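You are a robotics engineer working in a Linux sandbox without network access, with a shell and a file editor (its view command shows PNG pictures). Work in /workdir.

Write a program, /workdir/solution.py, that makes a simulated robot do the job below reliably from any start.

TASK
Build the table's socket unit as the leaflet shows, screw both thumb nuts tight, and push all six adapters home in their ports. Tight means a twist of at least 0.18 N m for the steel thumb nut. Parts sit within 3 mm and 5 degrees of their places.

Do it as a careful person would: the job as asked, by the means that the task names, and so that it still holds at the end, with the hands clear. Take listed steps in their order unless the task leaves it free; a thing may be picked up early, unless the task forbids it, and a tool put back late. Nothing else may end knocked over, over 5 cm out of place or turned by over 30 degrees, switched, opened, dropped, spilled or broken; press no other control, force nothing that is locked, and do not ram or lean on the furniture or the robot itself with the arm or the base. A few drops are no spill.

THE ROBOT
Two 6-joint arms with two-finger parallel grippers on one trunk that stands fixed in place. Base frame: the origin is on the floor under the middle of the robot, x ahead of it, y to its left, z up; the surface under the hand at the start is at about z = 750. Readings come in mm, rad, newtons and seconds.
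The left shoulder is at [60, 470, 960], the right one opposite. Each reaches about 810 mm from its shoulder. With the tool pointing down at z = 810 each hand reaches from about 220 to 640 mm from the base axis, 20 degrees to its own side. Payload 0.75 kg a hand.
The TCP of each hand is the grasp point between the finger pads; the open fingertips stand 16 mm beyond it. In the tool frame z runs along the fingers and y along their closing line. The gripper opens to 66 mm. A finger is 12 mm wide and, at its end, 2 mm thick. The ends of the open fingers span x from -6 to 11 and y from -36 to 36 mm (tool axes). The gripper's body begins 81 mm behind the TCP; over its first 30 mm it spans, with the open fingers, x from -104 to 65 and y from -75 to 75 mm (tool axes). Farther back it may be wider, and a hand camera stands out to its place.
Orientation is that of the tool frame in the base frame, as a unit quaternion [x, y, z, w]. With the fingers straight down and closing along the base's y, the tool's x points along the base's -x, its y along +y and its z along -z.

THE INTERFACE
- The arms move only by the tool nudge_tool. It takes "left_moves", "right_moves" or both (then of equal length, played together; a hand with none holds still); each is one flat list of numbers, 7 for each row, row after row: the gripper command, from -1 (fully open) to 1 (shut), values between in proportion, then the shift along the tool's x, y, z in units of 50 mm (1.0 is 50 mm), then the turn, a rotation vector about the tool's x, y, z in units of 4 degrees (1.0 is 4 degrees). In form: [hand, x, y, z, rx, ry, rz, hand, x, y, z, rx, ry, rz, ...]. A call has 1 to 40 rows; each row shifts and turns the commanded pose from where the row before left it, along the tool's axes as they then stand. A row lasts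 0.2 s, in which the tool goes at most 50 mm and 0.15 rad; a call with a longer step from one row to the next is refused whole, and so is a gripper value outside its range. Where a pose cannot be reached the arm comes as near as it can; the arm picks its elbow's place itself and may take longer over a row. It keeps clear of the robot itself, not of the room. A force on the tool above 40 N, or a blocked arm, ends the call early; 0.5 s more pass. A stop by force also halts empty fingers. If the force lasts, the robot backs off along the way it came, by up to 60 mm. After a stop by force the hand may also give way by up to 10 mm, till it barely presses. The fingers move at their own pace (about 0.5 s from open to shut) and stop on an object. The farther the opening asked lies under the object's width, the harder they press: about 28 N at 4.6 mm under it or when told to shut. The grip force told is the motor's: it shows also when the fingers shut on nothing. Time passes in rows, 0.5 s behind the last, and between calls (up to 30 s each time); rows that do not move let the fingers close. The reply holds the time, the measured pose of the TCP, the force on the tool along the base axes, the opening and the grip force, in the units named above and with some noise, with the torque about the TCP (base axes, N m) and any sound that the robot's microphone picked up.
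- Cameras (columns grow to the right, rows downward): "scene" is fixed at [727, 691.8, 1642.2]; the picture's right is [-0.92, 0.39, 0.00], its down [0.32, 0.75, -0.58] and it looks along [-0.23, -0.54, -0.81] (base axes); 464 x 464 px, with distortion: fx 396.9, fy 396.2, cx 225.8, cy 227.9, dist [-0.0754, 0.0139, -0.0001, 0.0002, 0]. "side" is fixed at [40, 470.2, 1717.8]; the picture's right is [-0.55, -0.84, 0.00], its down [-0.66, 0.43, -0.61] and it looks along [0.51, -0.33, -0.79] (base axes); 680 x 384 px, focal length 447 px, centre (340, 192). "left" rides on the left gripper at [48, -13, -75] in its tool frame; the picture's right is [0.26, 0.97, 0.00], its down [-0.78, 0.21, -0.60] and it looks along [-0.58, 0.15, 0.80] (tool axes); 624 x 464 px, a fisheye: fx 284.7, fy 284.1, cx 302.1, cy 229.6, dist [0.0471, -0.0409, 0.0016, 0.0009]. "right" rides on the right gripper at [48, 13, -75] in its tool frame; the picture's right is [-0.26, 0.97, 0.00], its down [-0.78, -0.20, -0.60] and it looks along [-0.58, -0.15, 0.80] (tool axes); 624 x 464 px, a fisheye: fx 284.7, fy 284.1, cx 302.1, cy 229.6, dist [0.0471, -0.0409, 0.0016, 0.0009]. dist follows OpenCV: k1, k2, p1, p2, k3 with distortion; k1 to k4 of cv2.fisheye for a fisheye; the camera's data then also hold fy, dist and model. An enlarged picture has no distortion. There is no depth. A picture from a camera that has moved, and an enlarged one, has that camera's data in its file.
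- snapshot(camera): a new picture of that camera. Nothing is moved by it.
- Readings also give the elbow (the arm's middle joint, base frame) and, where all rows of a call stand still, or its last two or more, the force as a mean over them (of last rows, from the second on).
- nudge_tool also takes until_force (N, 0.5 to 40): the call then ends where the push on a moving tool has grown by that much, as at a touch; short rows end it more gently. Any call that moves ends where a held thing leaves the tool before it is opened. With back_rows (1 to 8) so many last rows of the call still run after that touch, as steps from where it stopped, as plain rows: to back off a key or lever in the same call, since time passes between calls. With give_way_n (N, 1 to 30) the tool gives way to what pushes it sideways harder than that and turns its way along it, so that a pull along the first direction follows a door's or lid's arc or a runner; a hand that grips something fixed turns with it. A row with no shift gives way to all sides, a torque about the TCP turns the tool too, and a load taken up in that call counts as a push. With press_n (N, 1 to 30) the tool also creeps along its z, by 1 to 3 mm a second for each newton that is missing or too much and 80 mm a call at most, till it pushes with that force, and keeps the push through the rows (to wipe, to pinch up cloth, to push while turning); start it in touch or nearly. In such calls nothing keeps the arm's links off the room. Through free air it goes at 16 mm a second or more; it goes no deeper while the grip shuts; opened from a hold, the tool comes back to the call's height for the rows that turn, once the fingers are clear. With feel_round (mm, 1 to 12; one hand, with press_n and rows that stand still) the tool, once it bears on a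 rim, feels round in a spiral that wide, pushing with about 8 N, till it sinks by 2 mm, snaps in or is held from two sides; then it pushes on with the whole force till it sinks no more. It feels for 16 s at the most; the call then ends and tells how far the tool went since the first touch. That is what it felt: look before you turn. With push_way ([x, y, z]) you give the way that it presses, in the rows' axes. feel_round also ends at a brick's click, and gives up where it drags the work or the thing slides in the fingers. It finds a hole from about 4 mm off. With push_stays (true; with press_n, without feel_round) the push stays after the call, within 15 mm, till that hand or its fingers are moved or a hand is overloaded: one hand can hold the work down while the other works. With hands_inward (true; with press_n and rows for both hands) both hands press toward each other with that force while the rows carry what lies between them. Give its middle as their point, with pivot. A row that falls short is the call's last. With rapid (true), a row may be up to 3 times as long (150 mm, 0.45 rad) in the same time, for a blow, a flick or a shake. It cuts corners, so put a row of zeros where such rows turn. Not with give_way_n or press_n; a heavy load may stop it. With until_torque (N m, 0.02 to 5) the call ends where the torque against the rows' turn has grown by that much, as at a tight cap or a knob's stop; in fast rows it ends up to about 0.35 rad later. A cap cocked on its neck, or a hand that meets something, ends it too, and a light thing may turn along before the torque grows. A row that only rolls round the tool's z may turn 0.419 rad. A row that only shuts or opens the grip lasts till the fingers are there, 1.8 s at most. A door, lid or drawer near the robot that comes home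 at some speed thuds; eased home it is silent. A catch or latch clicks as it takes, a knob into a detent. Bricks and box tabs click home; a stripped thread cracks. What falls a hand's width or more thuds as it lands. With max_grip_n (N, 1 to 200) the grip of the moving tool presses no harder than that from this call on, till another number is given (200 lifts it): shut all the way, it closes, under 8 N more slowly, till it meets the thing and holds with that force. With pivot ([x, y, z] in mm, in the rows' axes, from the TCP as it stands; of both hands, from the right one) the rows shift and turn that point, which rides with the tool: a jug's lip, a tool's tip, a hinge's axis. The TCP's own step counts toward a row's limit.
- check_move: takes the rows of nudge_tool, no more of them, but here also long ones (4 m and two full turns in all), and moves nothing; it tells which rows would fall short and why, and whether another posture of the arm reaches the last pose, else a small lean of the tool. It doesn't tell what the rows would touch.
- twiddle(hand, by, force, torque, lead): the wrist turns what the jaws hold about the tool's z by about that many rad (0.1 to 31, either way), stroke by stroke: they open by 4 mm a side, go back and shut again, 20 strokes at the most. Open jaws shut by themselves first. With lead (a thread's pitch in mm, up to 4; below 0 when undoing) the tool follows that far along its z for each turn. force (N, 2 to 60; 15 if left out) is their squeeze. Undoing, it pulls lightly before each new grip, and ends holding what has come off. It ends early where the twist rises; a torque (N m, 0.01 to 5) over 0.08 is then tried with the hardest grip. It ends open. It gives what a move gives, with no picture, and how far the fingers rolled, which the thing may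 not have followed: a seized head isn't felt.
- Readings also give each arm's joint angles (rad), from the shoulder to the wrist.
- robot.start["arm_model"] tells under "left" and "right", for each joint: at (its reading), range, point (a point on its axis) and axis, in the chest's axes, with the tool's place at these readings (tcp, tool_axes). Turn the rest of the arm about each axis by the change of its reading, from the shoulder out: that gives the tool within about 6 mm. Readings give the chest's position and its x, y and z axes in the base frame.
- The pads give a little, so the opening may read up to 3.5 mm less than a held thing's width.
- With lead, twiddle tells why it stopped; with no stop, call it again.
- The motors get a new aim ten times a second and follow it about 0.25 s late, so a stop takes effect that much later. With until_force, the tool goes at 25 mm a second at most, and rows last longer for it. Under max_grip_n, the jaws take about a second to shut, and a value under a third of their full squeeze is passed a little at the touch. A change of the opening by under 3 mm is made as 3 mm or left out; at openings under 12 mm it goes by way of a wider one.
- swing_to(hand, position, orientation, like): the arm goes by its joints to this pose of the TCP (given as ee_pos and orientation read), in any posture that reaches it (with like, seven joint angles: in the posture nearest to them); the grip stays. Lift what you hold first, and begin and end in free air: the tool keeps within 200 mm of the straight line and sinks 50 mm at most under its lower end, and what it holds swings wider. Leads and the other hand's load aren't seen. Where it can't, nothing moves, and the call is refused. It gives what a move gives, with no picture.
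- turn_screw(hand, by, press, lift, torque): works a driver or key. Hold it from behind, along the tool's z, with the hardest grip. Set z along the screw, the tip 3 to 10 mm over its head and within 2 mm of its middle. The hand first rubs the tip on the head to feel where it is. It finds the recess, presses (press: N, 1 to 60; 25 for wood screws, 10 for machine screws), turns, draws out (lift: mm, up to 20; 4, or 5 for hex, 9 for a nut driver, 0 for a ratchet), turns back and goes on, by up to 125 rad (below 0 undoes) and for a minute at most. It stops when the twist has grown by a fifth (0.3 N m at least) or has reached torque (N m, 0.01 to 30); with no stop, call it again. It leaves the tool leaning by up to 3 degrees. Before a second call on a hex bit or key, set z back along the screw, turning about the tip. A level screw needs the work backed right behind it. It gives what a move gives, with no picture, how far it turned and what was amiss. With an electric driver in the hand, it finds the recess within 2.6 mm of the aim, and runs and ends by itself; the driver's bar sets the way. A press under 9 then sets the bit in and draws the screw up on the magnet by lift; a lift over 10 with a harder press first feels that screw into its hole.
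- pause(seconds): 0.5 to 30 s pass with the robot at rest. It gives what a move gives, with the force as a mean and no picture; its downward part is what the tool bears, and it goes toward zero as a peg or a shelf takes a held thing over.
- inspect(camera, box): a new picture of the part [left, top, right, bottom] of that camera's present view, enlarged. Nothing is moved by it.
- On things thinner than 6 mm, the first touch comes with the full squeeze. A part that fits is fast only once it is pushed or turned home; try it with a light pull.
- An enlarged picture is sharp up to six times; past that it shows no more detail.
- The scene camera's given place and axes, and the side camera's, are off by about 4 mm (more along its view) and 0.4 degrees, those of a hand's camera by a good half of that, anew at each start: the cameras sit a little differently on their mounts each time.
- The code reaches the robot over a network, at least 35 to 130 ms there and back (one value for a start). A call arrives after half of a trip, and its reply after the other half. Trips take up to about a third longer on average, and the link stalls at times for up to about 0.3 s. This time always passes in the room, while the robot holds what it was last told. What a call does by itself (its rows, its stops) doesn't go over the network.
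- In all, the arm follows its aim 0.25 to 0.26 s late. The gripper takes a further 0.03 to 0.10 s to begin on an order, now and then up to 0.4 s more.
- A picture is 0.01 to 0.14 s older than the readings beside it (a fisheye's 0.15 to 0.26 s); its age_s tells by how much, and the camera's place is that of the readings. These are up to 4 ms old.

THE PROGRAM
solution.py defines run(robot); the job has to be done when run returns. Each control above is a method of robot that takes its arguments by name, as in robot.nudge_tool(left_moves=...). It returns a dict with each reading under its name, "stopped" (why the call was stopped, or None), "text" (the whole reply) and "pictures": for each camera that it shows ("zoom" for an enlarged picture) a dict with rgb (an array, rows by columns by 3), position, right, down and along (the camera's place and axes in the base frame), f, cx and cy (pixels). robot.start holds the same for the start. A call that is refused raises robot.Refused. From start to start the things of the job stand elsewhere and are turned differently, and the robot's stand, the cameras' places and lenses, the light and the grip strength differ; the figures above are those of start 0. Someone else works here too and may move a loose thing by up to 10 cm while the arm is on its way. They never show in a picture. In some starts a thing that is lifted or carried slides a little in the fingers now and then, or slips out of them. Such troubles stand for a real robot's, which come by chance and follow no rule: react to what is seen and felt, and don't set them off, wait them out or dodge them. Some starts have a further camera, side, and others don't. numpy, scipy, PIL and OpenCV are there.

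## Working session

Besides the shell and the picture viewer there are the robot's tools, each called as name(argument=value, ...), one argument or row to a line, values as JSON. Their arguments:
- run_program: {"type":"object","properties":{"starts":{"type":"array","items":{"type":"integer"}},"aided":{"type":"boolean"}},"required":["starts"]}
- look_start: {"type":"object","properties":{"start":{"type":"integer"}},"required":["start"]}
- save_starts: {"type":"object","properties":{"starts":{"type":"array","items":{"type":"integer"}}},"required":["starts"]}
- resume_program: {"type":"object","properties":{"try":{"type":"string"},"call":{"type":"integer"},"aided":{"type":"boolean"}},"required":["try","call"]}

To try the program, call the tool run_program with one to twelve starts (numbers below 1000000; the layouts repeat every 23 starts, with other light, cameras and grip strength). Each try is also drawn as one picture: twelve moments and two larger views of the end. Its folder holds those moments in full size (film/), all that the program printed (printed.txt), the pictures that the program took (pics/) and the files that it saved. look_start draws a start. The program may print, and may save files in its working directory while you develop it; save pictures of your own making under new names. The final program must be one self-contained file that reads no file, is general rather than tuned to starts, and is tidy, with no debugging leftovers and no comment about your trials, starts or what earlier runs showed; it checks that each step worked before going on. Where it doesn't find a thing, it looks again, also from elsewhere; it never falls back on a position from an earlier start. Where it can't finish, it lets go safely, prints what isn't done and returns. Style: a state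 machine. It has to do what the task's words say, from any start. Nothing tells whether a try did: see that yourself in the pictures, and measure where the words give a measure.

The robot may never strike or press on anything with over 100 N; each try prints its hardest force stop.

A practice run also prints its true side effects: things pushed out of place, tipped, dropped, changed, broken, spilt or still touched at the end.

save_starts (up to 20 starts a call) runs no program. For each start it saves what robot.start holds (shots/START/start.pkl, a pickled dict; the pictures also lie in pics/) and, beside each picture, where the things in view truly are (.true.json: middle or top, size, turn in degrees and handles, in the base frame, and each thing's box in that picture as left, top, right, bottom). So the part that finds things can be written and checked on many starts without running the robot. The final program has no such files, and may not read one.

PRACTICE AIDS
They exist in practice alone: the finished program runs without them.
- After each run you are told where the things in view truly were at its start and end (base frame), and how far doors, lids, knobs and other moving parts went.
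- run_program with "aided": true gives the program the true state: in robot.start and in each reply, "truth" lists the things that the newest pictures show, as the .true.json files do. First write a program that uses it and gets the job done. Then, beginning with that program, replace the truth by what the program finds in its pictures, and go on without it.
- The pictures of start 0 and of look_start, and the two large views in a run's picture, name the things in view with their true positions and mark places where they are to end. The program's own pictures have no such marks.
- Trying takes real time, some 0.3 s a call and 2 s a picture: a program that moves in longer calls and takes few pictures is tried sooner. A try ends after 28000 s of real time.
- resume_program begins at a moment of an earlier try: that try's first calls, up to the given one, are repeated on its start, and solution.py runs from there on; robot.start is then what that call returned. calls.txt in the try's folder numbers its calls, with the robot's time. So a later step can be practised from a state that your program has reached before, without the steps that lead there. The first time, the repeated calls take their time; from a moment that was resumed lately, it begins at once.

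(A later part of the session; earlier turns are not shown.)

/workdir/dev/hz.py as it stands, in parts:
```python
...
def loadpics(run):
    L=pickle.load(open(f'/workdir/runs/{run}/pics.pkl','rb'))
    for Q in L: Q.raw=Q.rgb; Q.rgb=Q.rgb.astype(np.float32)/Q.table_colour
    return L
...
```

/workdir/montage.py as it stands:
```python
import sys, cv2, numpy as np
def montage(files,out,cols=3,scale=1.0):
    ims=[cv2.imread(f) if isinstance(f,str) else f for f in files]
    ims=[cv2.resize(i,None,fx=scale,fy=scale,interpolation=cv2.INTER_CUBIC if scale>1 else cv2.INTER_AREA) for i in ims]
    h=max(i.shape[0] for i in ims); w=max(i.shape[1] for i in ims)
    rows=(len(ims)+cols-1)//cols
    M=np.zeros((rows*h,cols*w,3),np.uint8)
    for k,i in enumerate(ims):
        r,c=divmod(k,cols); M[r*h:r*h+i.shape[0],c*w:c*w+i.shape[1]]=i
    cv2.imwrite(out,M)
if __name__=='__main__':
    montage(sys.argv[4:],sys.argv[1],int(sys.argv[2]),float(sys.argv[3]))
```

```bash
cd /workdir; cat dev/hz.py dev/world.py dev/ex.py dev/sp.py dev/dv.py dev/mock.py dev/p1.py solution.py build.py
```

```text
"""dev harness: logs calls, keeps truth, checkpoints"""
import sys,pickle,time,os,glob; sys.path.insert(0,'/workdir'); sys.path.insert(0,'/workdir/dev')
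from sol import *
import sol
np.set_printoptions(suppress=True,linewidth=170,precision=2)
def fp(T): return f"{T[:3,3].round(1)} r{np.degrees(rotvec(T)).round(2)}"
class Spy:
    def __init__(s,robot,n=0):
        s._r=robot; s.start=robot.start; s.Refused=robot.Refused; s.n=n; s.log=[]; s.truth={}; s.last=robot.start; s._note(robot.start)
    def _note(s,r):
        t=r.get('truth')
        if t:
            s.raw=t
            th=t['things'] if isinstance(t,dict) and 'things' in t else t
            if isinstance(th,dict): th=[x for v in th.values() for x in (v['things'] if isinstance(v,dict) else v)]
            s.things=th
    def __getattr__(s,name):
        if name.startswith('_') or name in('raw','things'): raise AttributeError(name)
        def f(**kw):
            s.n+=1; r=getattr(s._r,name)(**kw); s.last=r; s._note(r)
            s.log.append((s.n,name,kw,{k:v for k,v in r.items() if k!='pictures'})); return r
        return f
    def __getstate__(s): return {'n':s.n}
    def __setstate__(s,d): s.__dict__.update(d)
def checkpoint(spy,obj,tag=''):
    os.makedirs('ck',exist_ok=True); pickle.dump(obj,open(f'ck/{spy.n:04d}.pkl','wb')); print(f'[ck {spy.n} t={spy.last["time_s"]} {tag}]')
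def restore(robot,run,n):
    obj=pickle.load(open(f'/workdir/runs/{run}/ck/{n:04d}.pkl','rb')); return obj,Spy(robot,n)
def travel(rig,arm,goal,obst,balls=None,rest=1):
    q=arm.joints_for(goal) if goal.shape==(4,4) else goal
    if not arm.aim_known: rig.sync(arm)
    st=route(arm,arm.joints,q,obst,hand_balls(arm.opening) if balls is None else balls)
    rig.follow({arm:[x for a,b in zip(st,st[1:]) for x in rig.sweep(arm,a,b)]},rest)
def view(arm,target,dist,yaw,tilt,up=0.12):
    R=hand_pointing(rad(yaw),rad(tilt))@arm.mount; way=unit(R[:3,2]-up*R[:3,1])
    return frame(R[:3,:3],np.asarray(target)-dist*way)@inverse(arm.mount)
def zoombox(cx,cy,half): return [cx-half,cy-half,cx+half,cy+half]
import traceback,contextlib
HS=housing_shape()
def logged(fn):
    def run(robot):
        with open('log.txt','w',buffering=1) as f, contextlib.redirect_stdout(f):
            t=time.time(); G.clear()
            try: fn(robot)
            except Exception: traceback.print_exc(file=f); G['crash']=1
            finally:
                if 'spy' in G: pickle.dump(G['spy'].log,open('log.pkl','wb'))
                if 'pics' in G: pickle.dump(G['pics'],open('pics.pkl','wb'))
                print('real %.0f s'%(time.time()-t))
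        if 'crash' in G: print('CRASH')
    return run
G={}
def keep(P,tag=''):
    "store a picture compactly"
    import copy; Q=copy.copy(P); Q.rgb=np.clip(P.rgb*P.table_colour,0,255).round().astype(np.uint8); Q.tag=tag; Q.__dict__.pop('hues',None); Q.arm=copy.copy(getattr(P,'arm',None)); Q.arm.camera=None; G.setdefault('pics',[]).append(Q)
def loadpics(run):
    L=pickle.load(open(f'/workdir/runs/{run}/pics.pkl','rb'))
    for Q in L: Q.raw=Q.rgb; Q.rgb=Q.rgb.astype(np.float32)/Q.table_colour
    return L
def sight(rig,arm,box,tag=''):
    P=rig.picture(arm,box); C=rig.calibration
    f=fit_shape(P,HS,C.housing,P.housing_doubt)
    pre=inverse(C.housing)@f.pose
    if f.support>0.7 and f.count>60: C.add(P,f)

    return P
BLIND=Obstacles([(np.eye(4),(340,-600,750),(900,600,830)),(np.eye(4),(660,-330,750),(900,330,1100))])
PARK=np.array([0.2,-0.3,1.75,0,1.5,0.3])
def calibrate(rig,n=5):
    C=rig.calibration; ob=BLIND
    for a in rig.arms: rig.sync(a)
    travel(rig,rig.right,PARK,ob)
    for a in rig.arms:
        s=a.side
        poses,ways=viewpoints(a,np.array([490,0,760]),330,0.45)
        travel(rig,a,first_clear(poses,effort(a.joints,a.joints_for(poses))+10*ways[:,2]+3*np.abs((poses@a.mount)[:,0,0]),ob,hand_balls(66),30),ob)
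        P=rig.picture(a); best=None
        for g in label_rows(P,750):
            f=fit_shape(P,HS,g,spread(g,(5,5,4),(8,8,25))); pass
            if best is None or f.support>best.support: best=f
        if C.housing is None: C.guess_housing(shift(*best.pose[:2,3],750)@turn(Z,heading(best.pose[:3,0])))
        C.add(P,best); keep(P,'first')
        for k in range(n):
            poses,ways=viewpoints(a,apply(C.housing,(-50*s,0,15)),240); ok=ways[:,2]<-0.6; poses=poses[ok]
            J=a.joints_for(poses); T=first_clear(poses,0.12*effort(a.joints,J)+5*(effort(a.joints,J)<0.8)-np.array([C.gain(a,j) for j in J]),ob,hand_balls(66),20)
            travel(rig,a,T,ob); pass
            keep(sight(rig,a,apply(C.housing,box_corners((-165,-45,0),(165,45,30)))),'cal')
        print(a.name,'off',np.degrees(a.offsets),'mnt',np.degrees(a.mount_error[:3]),a.mount_error[3:],'H',fp(C.housing))
        travel(rig,a,PARK,ob)

def aimbox(arm,target,mm):
    "zoom box round a point of the room"
    P=Picture.__new__(Picture); P.f,P.fy,P.centre,P.lens,P.dist=284.7,284.1,np.array([302.1,229.6]),'fisheye',np.array([0.0471,-0.0409,0.0016,0.0009]); P.pose=arm.tool@arm.mount
    u=P.pixels(np.asarray(target,float)); half=max(52,284*np.arctan(mm/norm(target-P.pose[:3,3]))); return zoombox(u[0],u[1],half)
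def truth_boxes(things,skip=()):
    out=[]
    for t in things:
        if any(t is s for s in skip): continue
        c=np.array(t['centre']); h=np.array(t['size'])/2
        if t['tilt']>20: h=np.array([h.max(),h.max(),(t['foot_top_z'][1]-t['foot_top_z'][0])/2])
        out.append((shift(*c)@turn(Z,rad(t['yaw'])),-h,h))
    return out
def fixed_boxes(H):
    return [(H,(-162,-45,0),(162,45,3.5)),(H,(-153.5,-26.2,0),(153.5,26.2,25.1)),(H,(-150,-7,0),(-136,7,38)),(H,(136,-7,0),(150,7,38)),(H,(-146,-3,0),(-140,3,60)),(H,(140,-3,0),(146,3,60)),
      (H@shift(0,150,0)@turn(X,-rad(12)),(-215,0,0),(215,150,330)),(H,(195,-130,0),(410,130,26)),(H,(-410,-130,0),(-190,130,10))]
"true layouts as Parts, for planning tests and aided experiments"
from hz import *
import json
def truth_list(i):
    seen={}
    for f in glob.glob(f'/workdir/shots/{i}/pics/*.true.json'):
        for t in json.load(open(f))['things']: seen[(t['name'],tuple(t['centre']))]=t
    return list(seen.values())
NAMES={'switch module':'black module','data module':'blue module','video module':'green module','network module':'yellow module','audio module':'orange module','memory stick':'blue plug','video receiver':'green plug','network adapter':'yellow plug','audio receiver':'orange plug','socket hood':'grey hood'}
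def true_pose(t,p):
    c=np.array(t['centre']); R=turn(Z,rad(t['yaw']))@turn(X,rad(t['tilt']))
    lo=p.corners.min(0); hi=p.corners.max(0)
    if p.name=='black module': hi=hi+[0,0,3]
    return shift(*c)@R@shift(*-(lo+hi)/2)
def true_parts(things):
    parts={p.name:p for p in all_parts()}
    mains=sorted([t for t in things if t['name']=='mains module'],key=lambda t:t['centre'][0]+(0 if t['foot_top_z'][0]>753 else 1000)); ch=[t for t in things if t['name']=='charger']; nuts=sorted([t for t in things if 'nut' in t['name']],key=lambda t:-t['centre'][2])
    for t in things:
        if t['name'] in NAMES: p=parts[NAMES[t['name']]]; p.pose=true_pose(t,p)
    for ts,ns in((mains,('white module','red module')),(ch,('white plug','red plug')),(nuts,('first nut','second nut'))):
        for t,n in zip(ts,ns): parts[n].pose=true_pose(t,parts[n])
    return parts
def true_housing(parts):
    w=parts['white module'].pose[:3,3]; h=parts['grey hood'].pose[:3,3]
    y0=min((-100,-50,0,50,100),key=lambda y:abs(y+5-h[1])); return shift(510 if h[0]<640 else 560,y0,750)@turn(Z,-np.pi/2)
def true_fixtures(P,H):
    flat=lambda T:shift(*T[:2,3],750)@turn(Z,heading(T[:3,0]))
    return [(flat(P['white module'].pose),*b) for b in MODULE_TRAY_BOXES]+[(flat(P['blue plug'].pose),*b) for b in PLUG_TRAY_BOXES]+[(H@shift(0,150,0)@turn(X,-rad(15)),(-195,0,0),(195,20,340)),(H,(-195,150,0),(195,345,5))]
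def fill(b,i,things=None):
    P=true_parts(things or truth_list(i))
    for p in b.parts: p.pose=P[p.name].pose
    if b.housing is None: b.calibration.guess_housing(true_housing(P))
    b.fixtures=true_fixtures(P,b.housing)
def layout_of(robot):
    t=[x for x in robot.start['truth'] if x['name']=='switch module' or x['name']=='video module' or x['name']=='socket hood']
    return min(range(23),key=lambda i:sum(min(norm(np.subtract(x['centre'],y['centre'])) for y in truth_list(i) if y['name']==x['name']) for x in t))
if __name__=='__main__':
    for i in range(23):
        T=truth_list(i); P=true_parts(T); H=true_housing(P)
        print(i,len(T),H[:2,3],'hood',P['grey hood'].pose[:2,3],'white',P['white module'].pose[:2,3],round(np.degrees(heading(P['white module'].pose[:3,0]))),'blueA',P['blue plug'].pose[:2,3] if P['blue plug'].pose is not None else None,[(t['centre'],t['yaw'],t['tilt']) for t in T if t['name']=='charger' and abs(t['centre'][2]-761)>0])
"experimental skills"
from world import *
def deg(T): return np.degrees(rotvec(T))
def F(a): return f"F{a.force.round(0)}"
def take(b,part,st,plays=(11,7,4),on_table=True):
    arm,rig=st.arm,b.rig; ob=b.obstacles(part); tool=part.pose@st.grasp.pose
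    play,gap=finger_room(ob,tool,st.grasp.width,plays)
    arm.grip=1-2*min(st.grasp.width+2*play,66)/66
    b.travel(arm,tool@shift(z=-HOVER))
    P=rig.picture(arm,apply(part.pose,part.corners*1.25)); f=b.fit_part(P,part,(0.7,0.7,4),(4,4,2.5)); keep(P,'hover '+part.name); P=G['pics'][-1]; P.fits=[(part.shape,f.pose)]
    print(' hover',part.name,'play',play,'gap %.1f'%gap,'sup %.2f n %d'%(f.support,f.count),'moved',(f.pose[:3,3]-part.pose[:3,3]),deg(f.pose@inverse(part.pose)))
    if f.support<0.5: raise Trouble('not seen')
    part.pose=f.pose; tool=part.pose@st.grasp.pose
    rig.glide(arm,tool@shift(z=-20)); rig.glide(arm,tool,speed=10); m=inverse(tool)@arm.tool
    ok=rig.settle(arm,tool,(0,0,PAD),(1,1,1),1.0,3); print('   at grasp',fp(m),'->',ok,fp(inverse(tool)@arm.tool))
    rig.set_opening(arm,0); print('   shut',arm.opening,arm.squeeze,fp(inverse(tool)@arm.tool),F(arm))
    hold=inverse(arm.tool)@part.pose; hold[1,3]-=apply(hold,apply(st.grasp.pose,(0,0,PAD)))[1]
    arm.load,arm.load_in_view=part,inverse(arm.mount)@hold
    rig.glide(arm,moved(arm.tool,(0,0,LIFT)),speed=20,free=False); print('   lifted',arm.opening,arm.squeeze)
def relook(b,arm,tag,wide=False,**kw):
    part=arm.load; pts=apply(arm.tool@b.hold(arm),part.corners)
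    if wide: pts=np.r_[pts,apply(b.housing,HOUSING_CORNERS)]
    P=b.rig.picture(arm,pts); f=b.fit_load(P,**kw); new=inverse(P.pose)@f.pose; old=b.hold(arm); d=arm.mount@new@inverse(old); d=shift(z=-PAD)@d@shift(z=PAD)
    if f.support>0.45: arm.load_in_view=new
    H=b.fit_housing(P,b.load_solids(P)) if wide else None
    keep(P,tag); G['pics'][-1].fits=[(part.shape,P.pose@arm.load_in_view)]+([(b.housing_shape,H)] if H is not None else [])
    print('  ',tag,'load sup %.2f n %d'%(f.support,f.count),'change',fp(d),'housing',None if H is None else fp(inverse(b.housing)@H))
    return H
def setup(robot,n=4):
    spy=G['spy']=Spy(robot); b=Bench(spy); b.layout=layout_of(robot); calibrate(b.rig,n); fill(b,b.layout); checkpoint(spy,b); return b,spy
def resume(robot,run,n):
    b,spy=restore(robot,run,n); G['spy']=b.rig.robot=spy; return b,spy
def tru(spy,part):
    c=apply(part.pose,part.middle); t=min(spy.things,key=lambda t:norm(np.subtract(t['centre'],c))); return t['name'],t['centre'],t['yaw'],t['tilt']
"sp.py RUN cols scale idx... : montage of kept pictures"
from hz import *
from dv import overlay
from montage import montage
L=loadpics(sys.argv[1]); ims=[]
idx=[i for a in sys.argv[4:] for i in (range(int(a.split('-')[0]),int(a.split('-')[1])+1) if '-' in a else [int(a)])] or range(len(L))
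for i in idx:
    if i>=len(L): break
    im=overlay(L[i],getattr(L[i],'fits',[])); cv2.putText(im,f'{i} {L[i].tag}',(5,24),0,0.8,(0,255,255),2); ims.append(im)
montage(ims,'/workdir/v/m.png',int(sys.argv[2]),float(sys.argv[3]))
import sys,pickle,time,json,glob; sys.path.insert(0,'/workdir'); sys.path.insert(0,'/workdir/dev')
from sol import *
from montage import montage
np.set_printoptions(suppress=True,linewidth=170,precision=2)
def told(r,h): return frame(Rotation.from_quat(r[h+'_orientation']).as_matrix(),r[h+'_ee_pos'])
def jq(r,h): return np.delete(np.array(r[h+'_joint angles']),2)
def handpic(c,p,r,tc=None):
    P=Picture(p,tc)
    if c in('left','right'):
        M=inverse(P.told_pose)@told(r,c); P.blockers=[planes_in(M,s) for s in finger_solids(r[c+'_width'])]
    return P
def overlay(P,items,scale=1.0,gain=150,text=None,solids=()):
    im=cv2.resize(np.clip(P.rgb[:,:,::-1]*gain,0,255).astype(np.uint8),None,fx=scale,fy=scale,interpolation=cv2.INTER_CUBIC)
    cols=[(255,0,255),(0,255,255),(255,255,0),(0,255,0)]
    for k,(shape,pose) in enumerate(items):
        eye=(inverse(pose)@P.pose)[:3,3]; pts=shape.seen_from(eye)[0]; pts=pts[~hidden(eye,pts,shape.solids)]; W=apply(pose,pts); W=W[P.shows(W,solids)]
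        for x,y in (P.pixels(W)+.5)*scale-.5: cv2.circle(im,(int(round(x*4)),int(round(y*4))),3,cols[k%4],-1,shift=2)
    if text: cv2.putText(im,text,(5,18),0,.55,(0,255,255),2)
    return im
def fp(T): return f"{T[:3,3].round(1)} r{np.degrees(rotvec(T)).round(2)}"
def rectify(P,F,xr,yr,step=1.0,grid=50,gain=150):
    "view of the plane z=0 of frame F; image right = F x, up = F y"
    xs,ys=np.meshgrid(np.arange(xr[0],xr[1],step),np.arange(yr[1],yr[0],-step))
    im=np.clip(P.colours(P.pixels(apply(F,np.stack([xs,ys,0*xs],-1))))[:,:,::-1]*gain,0,255).astype(np.uint8).copy()
    if grid:
        for x in range(int(np.ceil(xr[0]/grid))*grid,int(xr[1]),grid):
            cv2.putText(im,str(x),(int((x-xr[0])/step)+2,12),0,.4,(0,255,255),1); im[::4,int((x-xr[0])/step)]=(0,255,255)
        for y in range(int(np.ceil(yr[0]/grid))*grid,int(yr[1]),grid):
            r=min(len(im)-1,int((yr[1]-y)/step)); cv2.putText(im,str(y),(2,r-2),0,.4,(0,255,255),1); im[r,::4]=(0,255,255)
    return im
"""kinematic stand-in for catching plain bugs"""
from hz import *
class Mock:
    class Refused(Exception): pass
    def __init__(s,i):
        s.start=pickle.load(open(f'/workdir/shots/{i}/start.pkl','rb')); s.r=dict(s.start); s.arm={n:Arm(n,s.start) for n in('left','right')}; s.T={n:a.told for n,a in s.arm.items()}
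        s.start['truth']=json.load(open(glob.glob(f'/workdir/shots/{i}/pics/*scene.true.json')[0]))['things']
    def out(s):
        for n,a in s.arm.items():
            q=a.joints_for(s.T[n]); assert not np.isnan(q).any(); q=q-a.sag(q); T=a.pose_at(q)
            s.r[n+'_joint angles']=np.insert(q,2,0); s.r[n+'_ee_pos']=T[:3,3]; s.r[n+'_orientation']=Rotation.from_matrix(T[:3,:3]).as_quat()
        return dict(s.r)
    def swing_to(s,hand,position,orientation,like): s.T[hand]=frame(Rotation.from_quat(orientation).as_matrix(),position); return s.out()
    def nudge_tool(s,**k):
        for n in s.arm:
            for r in np.reshape(k.get(n+'_moves',[]),(-1,7)):
                assert norm(r[1:4])<=1 and norm(r[4:])*rad(4)<=.15
                s.T[n]=s.T[n]@frame(rot(r[4:]*rad(4)),r[1:4]*50); s.r['time_s']+=.2; s.r[n+'_width']=33*(1-r[0])
        return s.out()
import json
if __name__=='__main__':
    rig=Rig(Mock(0)); ob=BLIND
    for a in rig.arms:
        rig.sync(a); travel(rig,a,PARK,ob); print(fp(a.tool))
        poses,ways=viewpoints(a,np.array([530,20*a.side,760]),330); print(len(poses))
        T=first_clear(poses,effort(a.joints,a.joints_for(poses))+10*ways[:,2]+3*np.abs((poses@a.mount)[:,0,0]),ob,hand_balls(66),30); print(fp(T),(T@a.mount)[:3,2])
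        t=time.time(); travel(rig,a,T,ob); print(time.time()-t,fp(a.tool),rig.reply['time_s'])
        rig.calibration.guess_housing(shift(515,0,750)@turn(Z,-np.pi/2)); print(rig.calibration.gain(a,a.joints))
        print(rig.settle(a,moved(T,(1,2,3))),fp(a.tool))
from world import *
from mock import Mock
def desc(st):
    T=st.goal@st.grasp.pose; return f"{st.arm.name[0]} w{st.grasp.width:.0f} tilt{np.degrees(np.arccos(-T[2,2])):.0f}{'H' if T[2,0]>0 else 'L'}"+('' if st.last else f" ->{st.goal[:2,3].round()}")
for i in map(int,sys.argv[1:]):
    b=Bench(Mock(i)); fill(b,i); t=time.time(); out=[]
    for p in b.parts[:7]:
        G0=b.housing@shift(BAYS[p.colour],0,3.3); ob=b.obstacles(p)
        spots=[shift(x,y,750)@turn(Z,rad(a)) for x,y in((290,0),(290,80),(290,-80)) for a in range(0,180,30)]
        plan=plan_carries(p,b.arms,[G0@shift(z=6)],spots,ob,ob)
        out.append(p.colour[:3]+': '+(' | '.join(desc(s) for s in plan) if plan else 'NONE')); p.pose=G0
    print(i,'%.1fs'%(time.time()-t),'; '.join(out))
import sys; sys.path.insert(0,'/workdir/dev')
from ex import *
@logged
def run(robot):
    b,spy=setup(robot); rig=b.rig
    for p in b.parts[:4]:
        seat=shift(BAYS[p.colour],0,3.3); ob=b.obstacles(p)
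        plan=plan_carries(p,b.arms,[b.housing@seat@shift(z=6)],[],ob,ob,1)
        if not plan: continue
        st=plan[0]; arm=st.arm; T=st.goal@st.grasp.pose
        print('==',p.name,'w',st.grasp.width,'tilt %.0f'%np.degrees(np.arccos(-T[2,2])),'H' if T[2,0]>0 else 'L')
        try: take(b,p,st)
        except Trouble as e: print(e); continue
        tool=lambda H,h:H@seat@shift(z=h)@inverse(b.hold(arm))
        rel=lambda H:inverse(H@seat)@arm.tool@b.hold(arm)
        b.travel(arm,tool(b.housing,62)); rig.glide(arm,tool(b.housing,48),rest=1)
        H=relook(b,arm,'high',True); foot=b.hold(arm)[:3,3]
        if H is None: H=b.housing
        rig.glide(arm,tool(H,27),speed=10); print('   low',fp(rel(H))); n=spy.n
        ok=rig.settle(arm,tool(H,26),foot); print('   settled',ok,spy.n-n,fp(rel(H)))
        H2=relook(b,arm,'low',True,degrees=(.3,.5,.3),mm=(.4,.4,.4)); H=H if H2 is None else H2; print('   seen',fp(rel(H))); n=spy.n
        ok=rig.settle(arm,tool(H,25),foot); print('   settled',ok,spy.n-n,fp(rel(H)),F(arm))
        checkpoint(spy,b,p.name)
        for h in(20,14,8):
            s=rig.glide(arm,tool(H,h),speed=3,free=False); print('   down',h,fp(rel(H)),F(arm),s)
        H2=relook(b,arm,'in',True); H=H if H2 is None else H2; print('   seen',fp(rel(H)))
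        if rel(H)[2,3]>17:
            r=rig.call('nudge_tool',**{arm.name+'_moves':[1,0,0,0,0,0,0]*2},press_n=8,feel_round=4,push_way=(arm.tool[:3,:3].T@-Z).tolist()); rig.lose_aim(arm); print('   feel',r['stopped'],fp(rel(H)),F(arm),r['text'][-200:])
            relook(b,arm,'felt',True)
        rig.set_opening(arm,st.grasp.width+6); arm.load=None; p.pose=b.housing@seat
        rig.glide(arm,moved(arm.tool@shift(z=-25),(0,0,25)),free=False,rest=1)
        P=rig.picture(arm,apply(p.pose,p.corners*1.5)); keep(P,'after'); print('   truth',tru(spy,p))
    checkpoint(spy,b)
import glob,sys
src='\n\n'.join(open(f).read() for f in sorted(glob.glob('/workdir/src/*.py')))
open('/workdir/dev/sol.py','w').write(src)
if 'final' in sys.argv: open('/workdir/solution.py','w').write(src)
```

```bash
cd /workdir; ls runs; cut -c1-200 runs/013_start5/log.txt | tail -70
```

```text
002_start1
004_start4
005_start0
006_start0
007_start13
007_start5
007_start7
008_start5
009_start13
010_start0
010_start2
010_start4
011_start0
011_start2
011_start4
012_start2
013_start12
013_start17
013_start5
   low load sup 0.94 n 161 change [ 0.1 -0.1 -0.1] r[ 0.14  0.09 -0.01] housing [0.2 0.6 0.7] r[0.06 0.03 0.03]
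   seen [ 0.7 -0.5 28.2] r[-0.07 -0.4  -0.5 ]
   settled False 5 [ 0.6 -0.9 25.3] r[-0.43 -0.19  0.1 ] F[-3.  3.  1.]
[ck 81 t=137.7 white module]
   down 20 [ 0.7  0.9 22.5] r[0.07 0.   0.1 ] F[-6.  5.  6.] None
   down 14 [ 3.6  3.6 22.4] r[ 0.67 -0.8   0.54] F[ 5. -3. 11.] None
   down 8 [ 5.5  5.3 22.5] r[ 1.15 -1.35  0.21] F[ 8. -4. 16.] None
   in load sup 0.97 n 161 change [ 0.  0. -0.] r[0.01 0.16 0.01] housing [ 0.  -0.2 -0.2] r[-0.05 -0.07 -0.07]
   seen [ 5.6  5.9 23.6] r[ 1.26 -1.07  0.31]
   feel None [ 5.4  6.1 23.5] r[ 1.39 -1.29  0.17] F[-0.  1. 11.] out the tool's z of: [1.92, -4.014]
the left tool went since the first touch: [0.2, 0.4, -0.2]
chest position: [-0.2, 0.0, 959.9]
chest axes: [[1.0, 0.0, 0.0002], [0.0, 1.0, 0.0], [-0.0002, 0.0, 1.0]]
   felt load sup 0.97 n 160 change [-0.1  0.  -0.1] r[0.   0.26 0.02] housing [-0.2 -0.1 -0.3] r[-0.07 -0.05 -0.01]
   truth ('mains module', [514.0, 82.0, 828.0], -90.0, 11)
== red module w 39.0 tilt 30 L
 hover red module play 11 gap 11.0 sup 0.92 n 182 moved [ 6.84 -1.62  0.51] [ 0.27 -0.05 -0.05]
   at grasp [0.9 0.1 0.7] r[-0.06  0.05 -0.01] -> False [ 1.9 -1.   1.9] r[ 0.4   0.03 -0.14]
   shut 43.7 33.1 [ 2.4 -1.4  1.8] r[ 0.64 -0.05 -0.2 ] F[-7.  1.  2.]
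   lifted 43.7 33.3
   high load sup 0.89 n 195 change [0.7 0.1 0.4] r[0.26 3.08 0.01] housing [-0.3 -0.3  0.2] r[-0.04 -0.03 -0.1 ]
   low [-0.5  1.5 30.5] r[0.36 0.02 0.1 ]
   settled False 5 [ 1.2  2.2 27. ] r[ 0.42 -0.47 -0.04]
   low load sup 0.90 n 168 change [-0.1 -0.   0.1] r[-0.01  0.18 -0.01] housing [-0.8 -1.1 -0.8] r[-0.12  0.18 -0.14]
   seen [ 1.8  3.2 28. ] r[ 0.54 -0.51  0.03]
   settled False 5 [-0.5 -0.5 24. ] r[-0.17 -0.05  0.06] F[-16.  12.   2.]
[ck 115 t=187.9 red module]
   down 20 [ 0.6  2.  22.5] r[ 0.37 -0.21 -0.02] F[-18.  13.   4.] None
   down 14 [ 1.2  2.1 22.4] r[ 0.34 -0.86  0.15] F[ 6. -0. 13.] None
   down 8 [ 1.6  2.8 22.8] r[ 0.26 -0.85 -0.13] F[-10.  11.  15.] None
   in load sup 0.83 n 162 change [-0.2 -0.1  0.2] r[-0.15  1.71  0.2 ] housing [-0.1  0.3 -0.1] r[ 0.01  0.   -0.04]
   seen [ 0.2  1.5 22. ] r[ 0.37  1.04 -0.31]
   feel stopped in row 2 (left hand): it sank and bears again, or is held from two sides; the commanded pose is now the measured one [-0.2  0.4  4.3] r[ 1.6  -0.18  1.37] F[-1.  2. 10.] 9.9]
chest axes: [[1.0, 0.0, 0.0001], [0.0, 1.0, 0.0], [-0.0001, 0.0, 1.0]]
stopped in row 2 (left hand): it sank and bears again, or is held from two sides; the commanded pose is now the measured one
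   felt load sup 0.58 n 138 change [-0.5 -0.1  0. ] r[ 0.11 -0.3   0.03] housing [-0.1  0.   0.1] r[-0.01  0.02 -0.05]
   truth ('mains module', [515.0, 22.0, 779.0], -90.0, 0)
== blue module w 39.0 tilt 40 L
 hover blue module play 11 gap 11.0 sup 0.91 n 139 moved [ 6.7  -1.55  0.11] [-0.42 -0.05 -0.11]
   at grasp [ 0.5  0.2 -0.3] r[-0.27 -0.05 -0.13] -> True [ 0.5  0.2 -0.3] r[-0.27 -0.05 -0.13]
   shut 41.1 33.0 [0.1 0.4 0.1] r[-0.27 -0.31  0.12] F[-1.  1.  5.]
   lifted 41.1 32.7
   high load sup 0.86 n 149 change [-0.8  1.5  0.9] r[ 0.38  1.   -0.23] housing [ 0.2 -0.  -0.1] r[-0.03 -0.03 -0.04]
   low [ 2.1  1.8 34.7] r[ 0.4  -0.44 -0.18]
   settled False 5 [-0.1  0.4 26.3] r[ 0.04 -0.28 -0.15]
   low load sup 0.76 n 119 change [-0.1  0.1  0.2] r[ 0.07 -0.09 -0.06] housing [-0.9  1.6  0.2] r[0.22 0.08 0.07]
   seen [ 1.4 -1.3 25.9] r[-0.34 -0.48 -0.28]
   settled True 2 [-0.4  0.2 24.3] r[-0.23  0.07 -0.17] F[-9.  7.  2.]
[ck 143 t=226.5 blue module]
   down 20 [ 1.3 -0.2 22.1] r[ 0.09 -0.27 -0.04] F[ 2. -0.  6.] None
   down 14 [ 2.4  0.2 21.8] r[ 0.04 -0.78  0.13] F[ 3.  0. 11.] None
   down 8 [ 4.2  0.2 22.2] r[ 0.13 -0.76 -0.1 ] F[-21.  17.  15.] None
   in load sup 0.70 n 117 change [-0.   0.   0.1] r[ 0.17  1.13 -0.18] housing [0.5 0.3 0. ] r[ 0.03 -0.1  -0.05]
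   seen [ 2.1  1.2 22.2] r[0.07 0.56 0.06]
   feel stopped in row 2 (left hand): it sank and bears again, or is held from two sides; the commanded pose is now the measured one [-5.  -0.3 16.2] r[ 0.25 -0.66  0.84] F[ 1. -1. 11.] est axes: [[1.
stopped in row 2 (left hand): it sank and bears again, or is held from two sides; the commanded pose is now the measured one
   felt load sup 0.40 n 108 change [ 0.5  0.1 -0.7] r[ 0.14  0.06 -0.19] housing [ 0.1 -0.1  0.3] r[-0.04 -0.04 -0.02]
   truth ('data module', [515.0, -16.0, 791.0], -90.0, 29)
Traceback (most recent call last):
  File "/workdir/dev/hz.py", line 44, in run
    try: fn(robot)
         ~~^^^^^^^
  File "solution.py", line 33, in run
    checkpoint(spy,b)
    ~~~~~~~~~~^^^^^^^
  File "/workdir/dev/hz.py", line 26, in checkpoint
    os.makedirs('ck',exist_ok=True); pickle.dump(obj,open(f'ck/{spy.n:04d}.pkl','wb')); print(f'[ck {spy.n} t={spy.last["time_s"]} {tag}]')
                                                                                                               ~~~~~~~~^^^^^^^^^^
KeyError: 'time_s'
real 426 s
```

```bash
cd /workdir; sed -i 's/spy.last\["time_s"\]/spy.last.get("time_s")/' dev/hz.py; cut -c1-170 runs/013_start5/log.txt | head -20; echo ......; cut -c1-170 runs/013_start17/log.txt | grep -v "chest\|^stopped" | head -90
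```

```text
left off [-0.11  0.57 -0.84 -0.08 -1.17 -4.08] mnt [0.13 0.04 0.07] [ 0.83 -0.16  2.06] H [524.1  -0.1 750. ] r[  0.     0.   -89.97]
right off [ 0.78  0.54 -0.58 -3.48 -0.68  2.65] mnt [-0.14 -0.06  0.02] [-0.35  0.97  4.78] H [521.1  -3.2 750. ] r[  0.     0.   -90.31]
[ck 26 t=63.0 ]
== black module w 39.0 tilt 10 L
 hover black module play 11 gap 11.0 sup 0.92 n 198 moved [ 6.37 -2.44  0.93] [-0.58  0.29 -0.2 ]
   at grasp [-0.9 -0.  -0.2] r[0.3  0.03 0.1 ] -> True [-0.9 -0.  -0.2] r[0.3  0.03 0.1 ]
   shut 37.7 33.0 [-0.9 -0.1  0.1] r[0.25 0.13 0.26] F[ 0. -1.  5.]
   lifted 37.7 32.9
   high load sup 0.79 n 156 change [ 0.1  0.1 -0.2] r[ 0.1   0.03 -0.01] housing [ 0.1 -0.2 -0.2] r[-0.07 -0.05 -0.01]
   low [-0.3  1.3 29.1] r[ 0.14 -0.03  0.08]
   settled False 5 [-0.2 -0.1 26.6] r[-0.15 -0.03 -0.27]
   low load sup 0.89 n 153 change [-0.   0.1  0.2] r[ 0.21  0.21 -0.06] housing [ 0.4 -0.6  0.2] r[-0.05 -0.05 -0.06]
   seen [-0.8  0.3 25.9] r[-0.37  0.18 -0.19]
   settled False 5 [-1.8 -0.2 25.1] r[-0.46  0.26 -0.11] F[ 2. -0.  4.]
[ck 47 t=89.5 black module]
   down 20 [ 0.9 -0.4 22.1] r[ 0.03 -0.22  0.01] F[ 20. -12.  -3.] None
   down 14 [ 1.3 -0.4 22.1] r[ 0.04 -0.53  0.01] F[-8.  6. 11.] None
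   down 8 [ 3.   2.  22.1] r[ 0.62 -0.91  0.15] F[-1.  2. 18.] None
   in load sup 0.88 n 153 change [-0.1  0.   0.1] r[ 0.51  0.24 -0.07] housing [-0.4  0.1 -0.2] r[-0.04 -0.01  0.04]
   seen [ 3.8  1.3 22.5] r[ 0.1  -0.7   0.01]
......
left off [ 0.1   0.28  0.02 -2.37  2.03 -0.12] mnt [0.01 0.16 0.12] [-0.02 -1.93  1.61] H [512.6   6.  750. ] r[ -0.01   0.   -89.67]
right off [ 1.55  0.42 -0.78 -2.48 -0.56  3.97] mnt [-0.08  0.02  0.06] [ 0.76 -0.87 -1.68] H [513.    6.1 750. ] r[ -0.01  -0.   -89.53]
[ck 26 t=64.1 ]
== black module w 23.0 tilt 10 L
 hover black module play 11 gap 11.0 sup 0.54 n 154 moved [2.03 7.2  0.56] [ 1.74 -0.45 -0.07]
   at grasp [ 0.9  0.7 -0.1] r[-0.11  0.16 -0.09] -> True [ 0.7  0.7 -0. ] r[-0.11  0.16 -0.09]
   shut 21.8 32.9 [ 0.1  0.7 -0. ] r[-0.    0.04 -0.11] F[-12.   1.   3.]
   lifted 21.8 32.6
   high load sup 0.60 n 108 change [ 0.5  1.7 -0. ] r[-0.42 -2.27  0.36] housing [-0.2 -1.  -0.3] r[-0.31  0.06 -0.06]
   low [-0.5 -1.3 27.6] r[ 0.1   0.24 -0.06]
   settled False 5 [-0.3  0.7 25.7] r[-0.26  0.12 -0.05]
   low load sup 0.53 n 109 change [-0.   0.3 -0.1] r[ 0.02 -0.2  -0.01] housing [-0.1 -0.6  0.3] r[-0.2  -0.07 -0.07]
   seen [-0.7  0.6 25.4] r[-0.11  0.25 -0.02]
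   settled False 5 [ 1.3  1.8 25.5] r[ 0.23 -0.08 -0.16] F[ 1. -1.  4.]
[ck 48 t=89.7 black module]
   down 20 [ 0.9  3.  23.7] r[ 0.69 -0.34  0.14] F[ 12. -10.   9.] None
   down 14 [ 1.8  4.2 24. ] r[ 0.92 -0.69  0.11] F[-12.  10.  10.] None
   down 8 [ 3.5  6.3 23.5] r[ 1.36 -1.13 -0.17] F[ 7. -5. 17.] None
   in load sup 0.56 n 109 change [-1.1  0.4  1.4] r[-0.04  1.75 -0.05] housing [ 0.3 -0.3  0.1] r[-0.18 -0.08 -0.11]
   seen [ 2.7  6.1 22.5] r[-0.36 -1.09 -0.09]
   feel None [-2.1  7.3 22.3] r[ 1.22 -1.71  0.11] F[ 5. -2. 11.] t the tool's z of: [3.665, -2.269]
the left tool went since the first touch: [0.2, 5.7, -0.4]
   felt load sup 0.62 n 111 change [ 0.7 -0.1 -2.4] r[ 0.02 -1.61 -0.02] housing [ 0.3 -0.6  0.2] r[-0.17 -0.04 -0.12]
   truth ('switch module', [515.0, 110.0, 780.0], -90.0, 0)
== white module w 39.0 tilt 15 L
 hover white module play 11 gap 11.0 sup 0.96 n 201 moved [-5.55  6.05  0.23] [0.2  0.39 0.35]
   at grasp [ 0.8 -1.7  1. ] r[0.4  0.11 0.14] -> True [-0.2  0.4 -0.1] r[-0.42  0.08  0.18]
   shut 37.8 33.0 [ 0.   0.3 -0.4] r[-0.55  0.17 -0.13] F[ 7. -2. -1.]
   lifted 37.8 32.8
   high load sup 0.94 n 160 change [ 0.4  0.1 -0. ] r[ 0.29  0.01 -0.12] housing [ 0.2 -0.3 -0.1] r[-0.07 -0.04 -0.1 ]
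   low [ 0.5 -0.4 26.4] r[-0.13 -0.16  0.24]
   settled True 1 [ 0.2 -0.4 25.7] r[-0.03 -0.08 -0.07]
   low load sup 0.89 n 161 change [-0.1 -0.1  0.1] r[-0.02 -0.14  0.09] housing [-0.1 -0.4 -0. ] r[-0.09 -0.03 -0.1 ]
   seen [ 0.7 -0.3 25.5] r[ 0.06 -0.21 -0.15]
   settled False 5 [-1.1  0.3 26.5] r[ 0.04 -0.36 -0.08] F[ 21. -16.  -5.]
[ck 77 t=139.1 white module]
   down 20 [ 0.5  3.3 23.3] r[ 0.52 -0.38  0.06] F[-17.  13.   2.] None
   down 14 [ 1.4  3.9 22.9] r[ 0.93 -0.81 -0.17] F[10. -5. 13.] None
   down 8 [ 1.2  4.3 22.8] r[ 1.12 -0.8  -0.31] F[-15.  12.  14.] None
   in load sup 0.94 n 140 change [-0.  0. -0.] r[ 0.43  0.44 -0.03] housing [ 0.3 -0.1 -0.2] r[-0.05 -0.03 -0.09]
   seen [ 0.6  3.7 23. ] r[ 0.67 -0.36 -0.37]
   feel stopped in row 2 (left hand): it sank and bears again, or is held from two sides; the commanded pose is now the measured one [-1.2 -0.7  5.3] r[0.11 0.09 0.04] F[
   felt load sup 0.94 n 110 change [-0.3  0.  -0.2] r[-0.5  -0.18  0.33] housing [ 0.1 -0.1 -0. ] r[-0.07 -0.05 -0.06]
   truth ('mains module', [514.0, 71.0, 779.0], -90.0, 0)
== red module w 39.0 tilt 20 L
 hover red module play 11 gap 11.0 sup 0.96 n 210 moved [-2.66  5.21  1.73] [0.1  0.28 0.01]
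   at grasp [-1.  -0.2 -0.5] r[ 0.03 -0.32 -0.2 ] -> True [-1.  -0.2 -0.5] r[ 0.03 -0.32 -0.2 ]
   shut 37.8 33.1 [-1.7 -0.4 -0. ] r[ 0.07 -0.47 -0.21] F[-5.  7.  3.]
   lifted 37.8 33.1
   high load sup 0.94 n 163 change [-0.1  0.1  0.4] r[ 0.43 -0.13  0.08] housing [0.2 0.3 0.2] r[ 0.02 -0.11 -0.07]
   low [-0.8 -0.9 23.3] r[-0.47  0.19 -0.17]
   settled False 5 [ 0.  -1.1 24.9] r[-0.42  0.1   0.09]
   low load sup 0.89 n 163 change [-0.6  0.1  0.4] r[-0.12 -0.96 -0.03] housing [-0.3 -1.3 -1.6] r[-0.25  0.11 -0.1 ]
   seen [ 1.9  0.7 26.6] r[-0.  -1.1  0.2]
   settled False 5 [ 0.5  1.  26.4] r[-0.02 -1.11  0.18] F[-10.   9.   2.]
[ck 108 t=182.8 red module]
   down 20 [-0.7  0.4 24. ] r[ 0.19 -0.09  0.17] F[-16.  14.   3.] None
   down 14 [ 1.2  1.4 15.6] r[ 0.52 -0.26  0.01] F[1. 1. 3.] None
   down 8 [0.4 1.1 7.7] r[ 0.41 -0.56 -0.06] F[10. -7.  4.] None
   in load sup 0.84 n 113 change [ 0.2 -0.1  0. ] r[-0.06 -0.21 -0.07] housing [ 0.3 -0.1  0.1] r[-0.05 -0.07 -0.06]
   seen [-0.2 -0.2  5.9] r[ 0.24 -0.58 -0.02]
   truth ('mains module', [515.0, 22.0, 779.0], -90.0, 0)
== blue module w 39.0 tilt 35 L
 hover blue module play 11 gap 11.0 sup 0.93 n 139 moved [-5.78  8.74 -1.23] [0.62 0.17 0.44]
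   at grasp [ 1.1 -1.6  1.7] r[ 0.25 -0.19 -0.14] -> False [-0.3  0.2 -0.5] r[-0.25 -0.27  0.19]
   shut 37.8 33.0 [0.  0.3 0.2] r[-0.09 -0.27  0.14] F[-7. -0.  4.]
   lifted 37.8 33.2
   high load sup 0.87 n 138 change [0.2 0.  0.7] r[-0.08  0.42  0.08] housing [ 0.  -0.2 -0.7] r[-0.09 -0.01 -0.05]
   low [-1.1 -3.1 23.8] r[-0.45  0.53 -0.29]
   settled False 5 [-0.7 -1.5 23.9] r[-0.61  0.01  0.15]
   low load sup 0.71 n 107 change [-0.3  0.1 -0.1] r[-0.06 -0.15  0.07] housing [0.5 0.2 1.1] r[ 0.1  -0.17 -0.04]
   seen [-0.9 -1.7 22.3] r[-0.73  0.04  0.11]
   settled False 5 [ 0.1  0.6 24.9] r[ 0.05 -0.3  -0.24] F[-4.  3.  4.]
[ck 139 t=218.7 blue module]
   down 20 [-1.6 -0.3 15.9] r[-0.07  0.38  0.12] F[ 5. -3.  1.] None
   down 14 [-0.8  0.1 12.3] r[-0.13  0.27  0.  ] F[-7.  6.  2.] None
   down 8 [-0.6 -0.1  7.5] r[-0.25 -0.27  0.26] F[ 4. -2.  4.] None
   in load sup 0.63 n 85 change [-0.2 -0.2  0.4] r[-0.11  0.05  0.04] housing [ 0.3 -0.1  0.3] r[-0.05 -0.09 -0.1 ]
   seen [-0.1  0.2  8. ] r[ 0.01 -0.3   0.36]
   truth ('data module', [515.0, -18.0, 779.0], -90.0, 0)
Traceback (most recent call last):
  File "/workdir/dev/hz.py", line 44, in run
    try: fn(robot)
         ~~^^^^^^^
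  File "solution.py", line 33, in run
    checkpoint(spy,b)
    ~~~~~~~~~~^^^^^^^
  File "/workdir/dev/hz.py", line 26, in checkpoint
    os.makedirs('ck',exist_ok=True); pickle.dump(obj,open(f'ck/{spy.n:04d}.pkl','wb')); print(f'[ck {spy.n} t={spy.last["time_s"]} {tag}]')
                                                                                                               ~~~~~~~~^^^^^^^^^^
```

```bash
cd /workdir; python3 -c "
import sys; sys.path.insert(0,'dev')
from hz import *
for r in ('013_start5','013_start12'):
    L=loadpics(r); print([(i,p.tag) for i,p in enumerate(L)])
"
```

```text
[(0, 'first'), (1, 'cal'), (2, 'cal'), (3, 'cal'), (4, 'cal'), (5, 'first'), (6, 'cal'), (7, 'cal'), (8, 'cal'), (9, 'cal'), (10, 'hover black module'), (11, 'high'), (12, 'low'), (13, 'in'), (14, 'felt'), (15, 'after'), (16, 'hover white module'), (17, 'high'), (18, 'low'), (19, 'in'), (20, 'felt'), (21, 'after'), (22, 'hover red module'), (23, 'high'), (24, 'low'), (25, 'in'), (26, 'felt'), (27, 'after'), (28, 'hover blue module'), (29, 'high'), (30, 'low'), (31, 'in'), (32, 'felt'), (33, 'after')]
[(0, 'first'), (1, 'cal'), (2, 'cal'), (3, 'cal'), (4, 'cal'), (5, 'first'), (6, 'cal'), (7, 'cal'), (8, 'cal'), (9, 'cal'), (10, 'hover black module'), (11, 'hover white module'), (12, 'high'), (13, 'low'), (14, 'in'), (15, 'felt'), (16, 'after'), (17, 'hover red module'), (18, 'high'), (19, 'low'), (20, 'in'), (21, 'after'), (22, 'hover blue module'), (23, 'high'), (24, 'low'), (25, 'in'), (26, 'after')]
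```

```bash
cd /workdir; python3 dev/sp.py 013_start5 4 0.6 12-15 18-21 30-33; sed -n 20,36p runs/013_start5/log.txt | cut -c1-200
```

```text
   seen [ 3.8  1.3 22.5] r[ 0.1  -0.7   0.01]
   feel None [ 5.7 -9.7 22.8] r[ 1.17 -0.76  3.75] F[ 4. -2. 11.] t the tool's z of: [2.094, -3.84]
the left tool went since the first touch: [-11.7, -1.8, 0.4]
chest position: [-0.2, 0.0, 959.9]
chest axes: [[1.0, 0.0, 0.0002], [0.0, 1.0, 0.0], [-0.0002, 0.0, 1.0]]
   felt load sup 0.89 n 153 change [ 0.3 -0.  -0.3] r[-0.48 -0.32  0.25] housing [-0.4 -0.3 -0.1] r[-0.08  0.02 -0.  ]
   truth ('switch module', [485.0, 107.0, 831.0], -87.0, 12)
== white module w 39.0 tilt 20 L
 hover white module play 11 gap 11.0 sup 0.98 n 150 moved [ 7.32 -0.98  0.95] [ 0.26 -0.14 -0.18]
   at grasp [ 0.7 -2.2  0.9] r[ 0.38  0.01 -0.14] -> False [0.2 0.4 0.3] r[-0.52  0.05  0.34]
   shut 37.7 32.8 [ 0.6  0.9 -0.8] r[-0.68  0.12 -0.12] F[ 6. -1. -2.]
   lifted 37.7 33.1
   high load sup 0.96 n 161 change [ 0.9  0.2 -0.3] r[ 0.35  0.29 -0.3 ] housing [ 0.  -0.2 -0.1] r[-0.05 -0.07 -0.04]
   low [-0.4  0.5 30.4] r[0.11 0.1  0.02]
   settled False 5 [ 1.3  0.4 29.1] r[ 0.2  -0.38 -0.38]
   low load sup 0.94 n 161 change [ 0.1 -0.1 -0.1] r[ 0.14  0.09 -0.01] housing [0.2 0.6 0.7] r[0.06 0.03 0.03]
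   seen [ 0.7 -0.5 28.2] r[-0.07 -0.4  -0.5 ]
```

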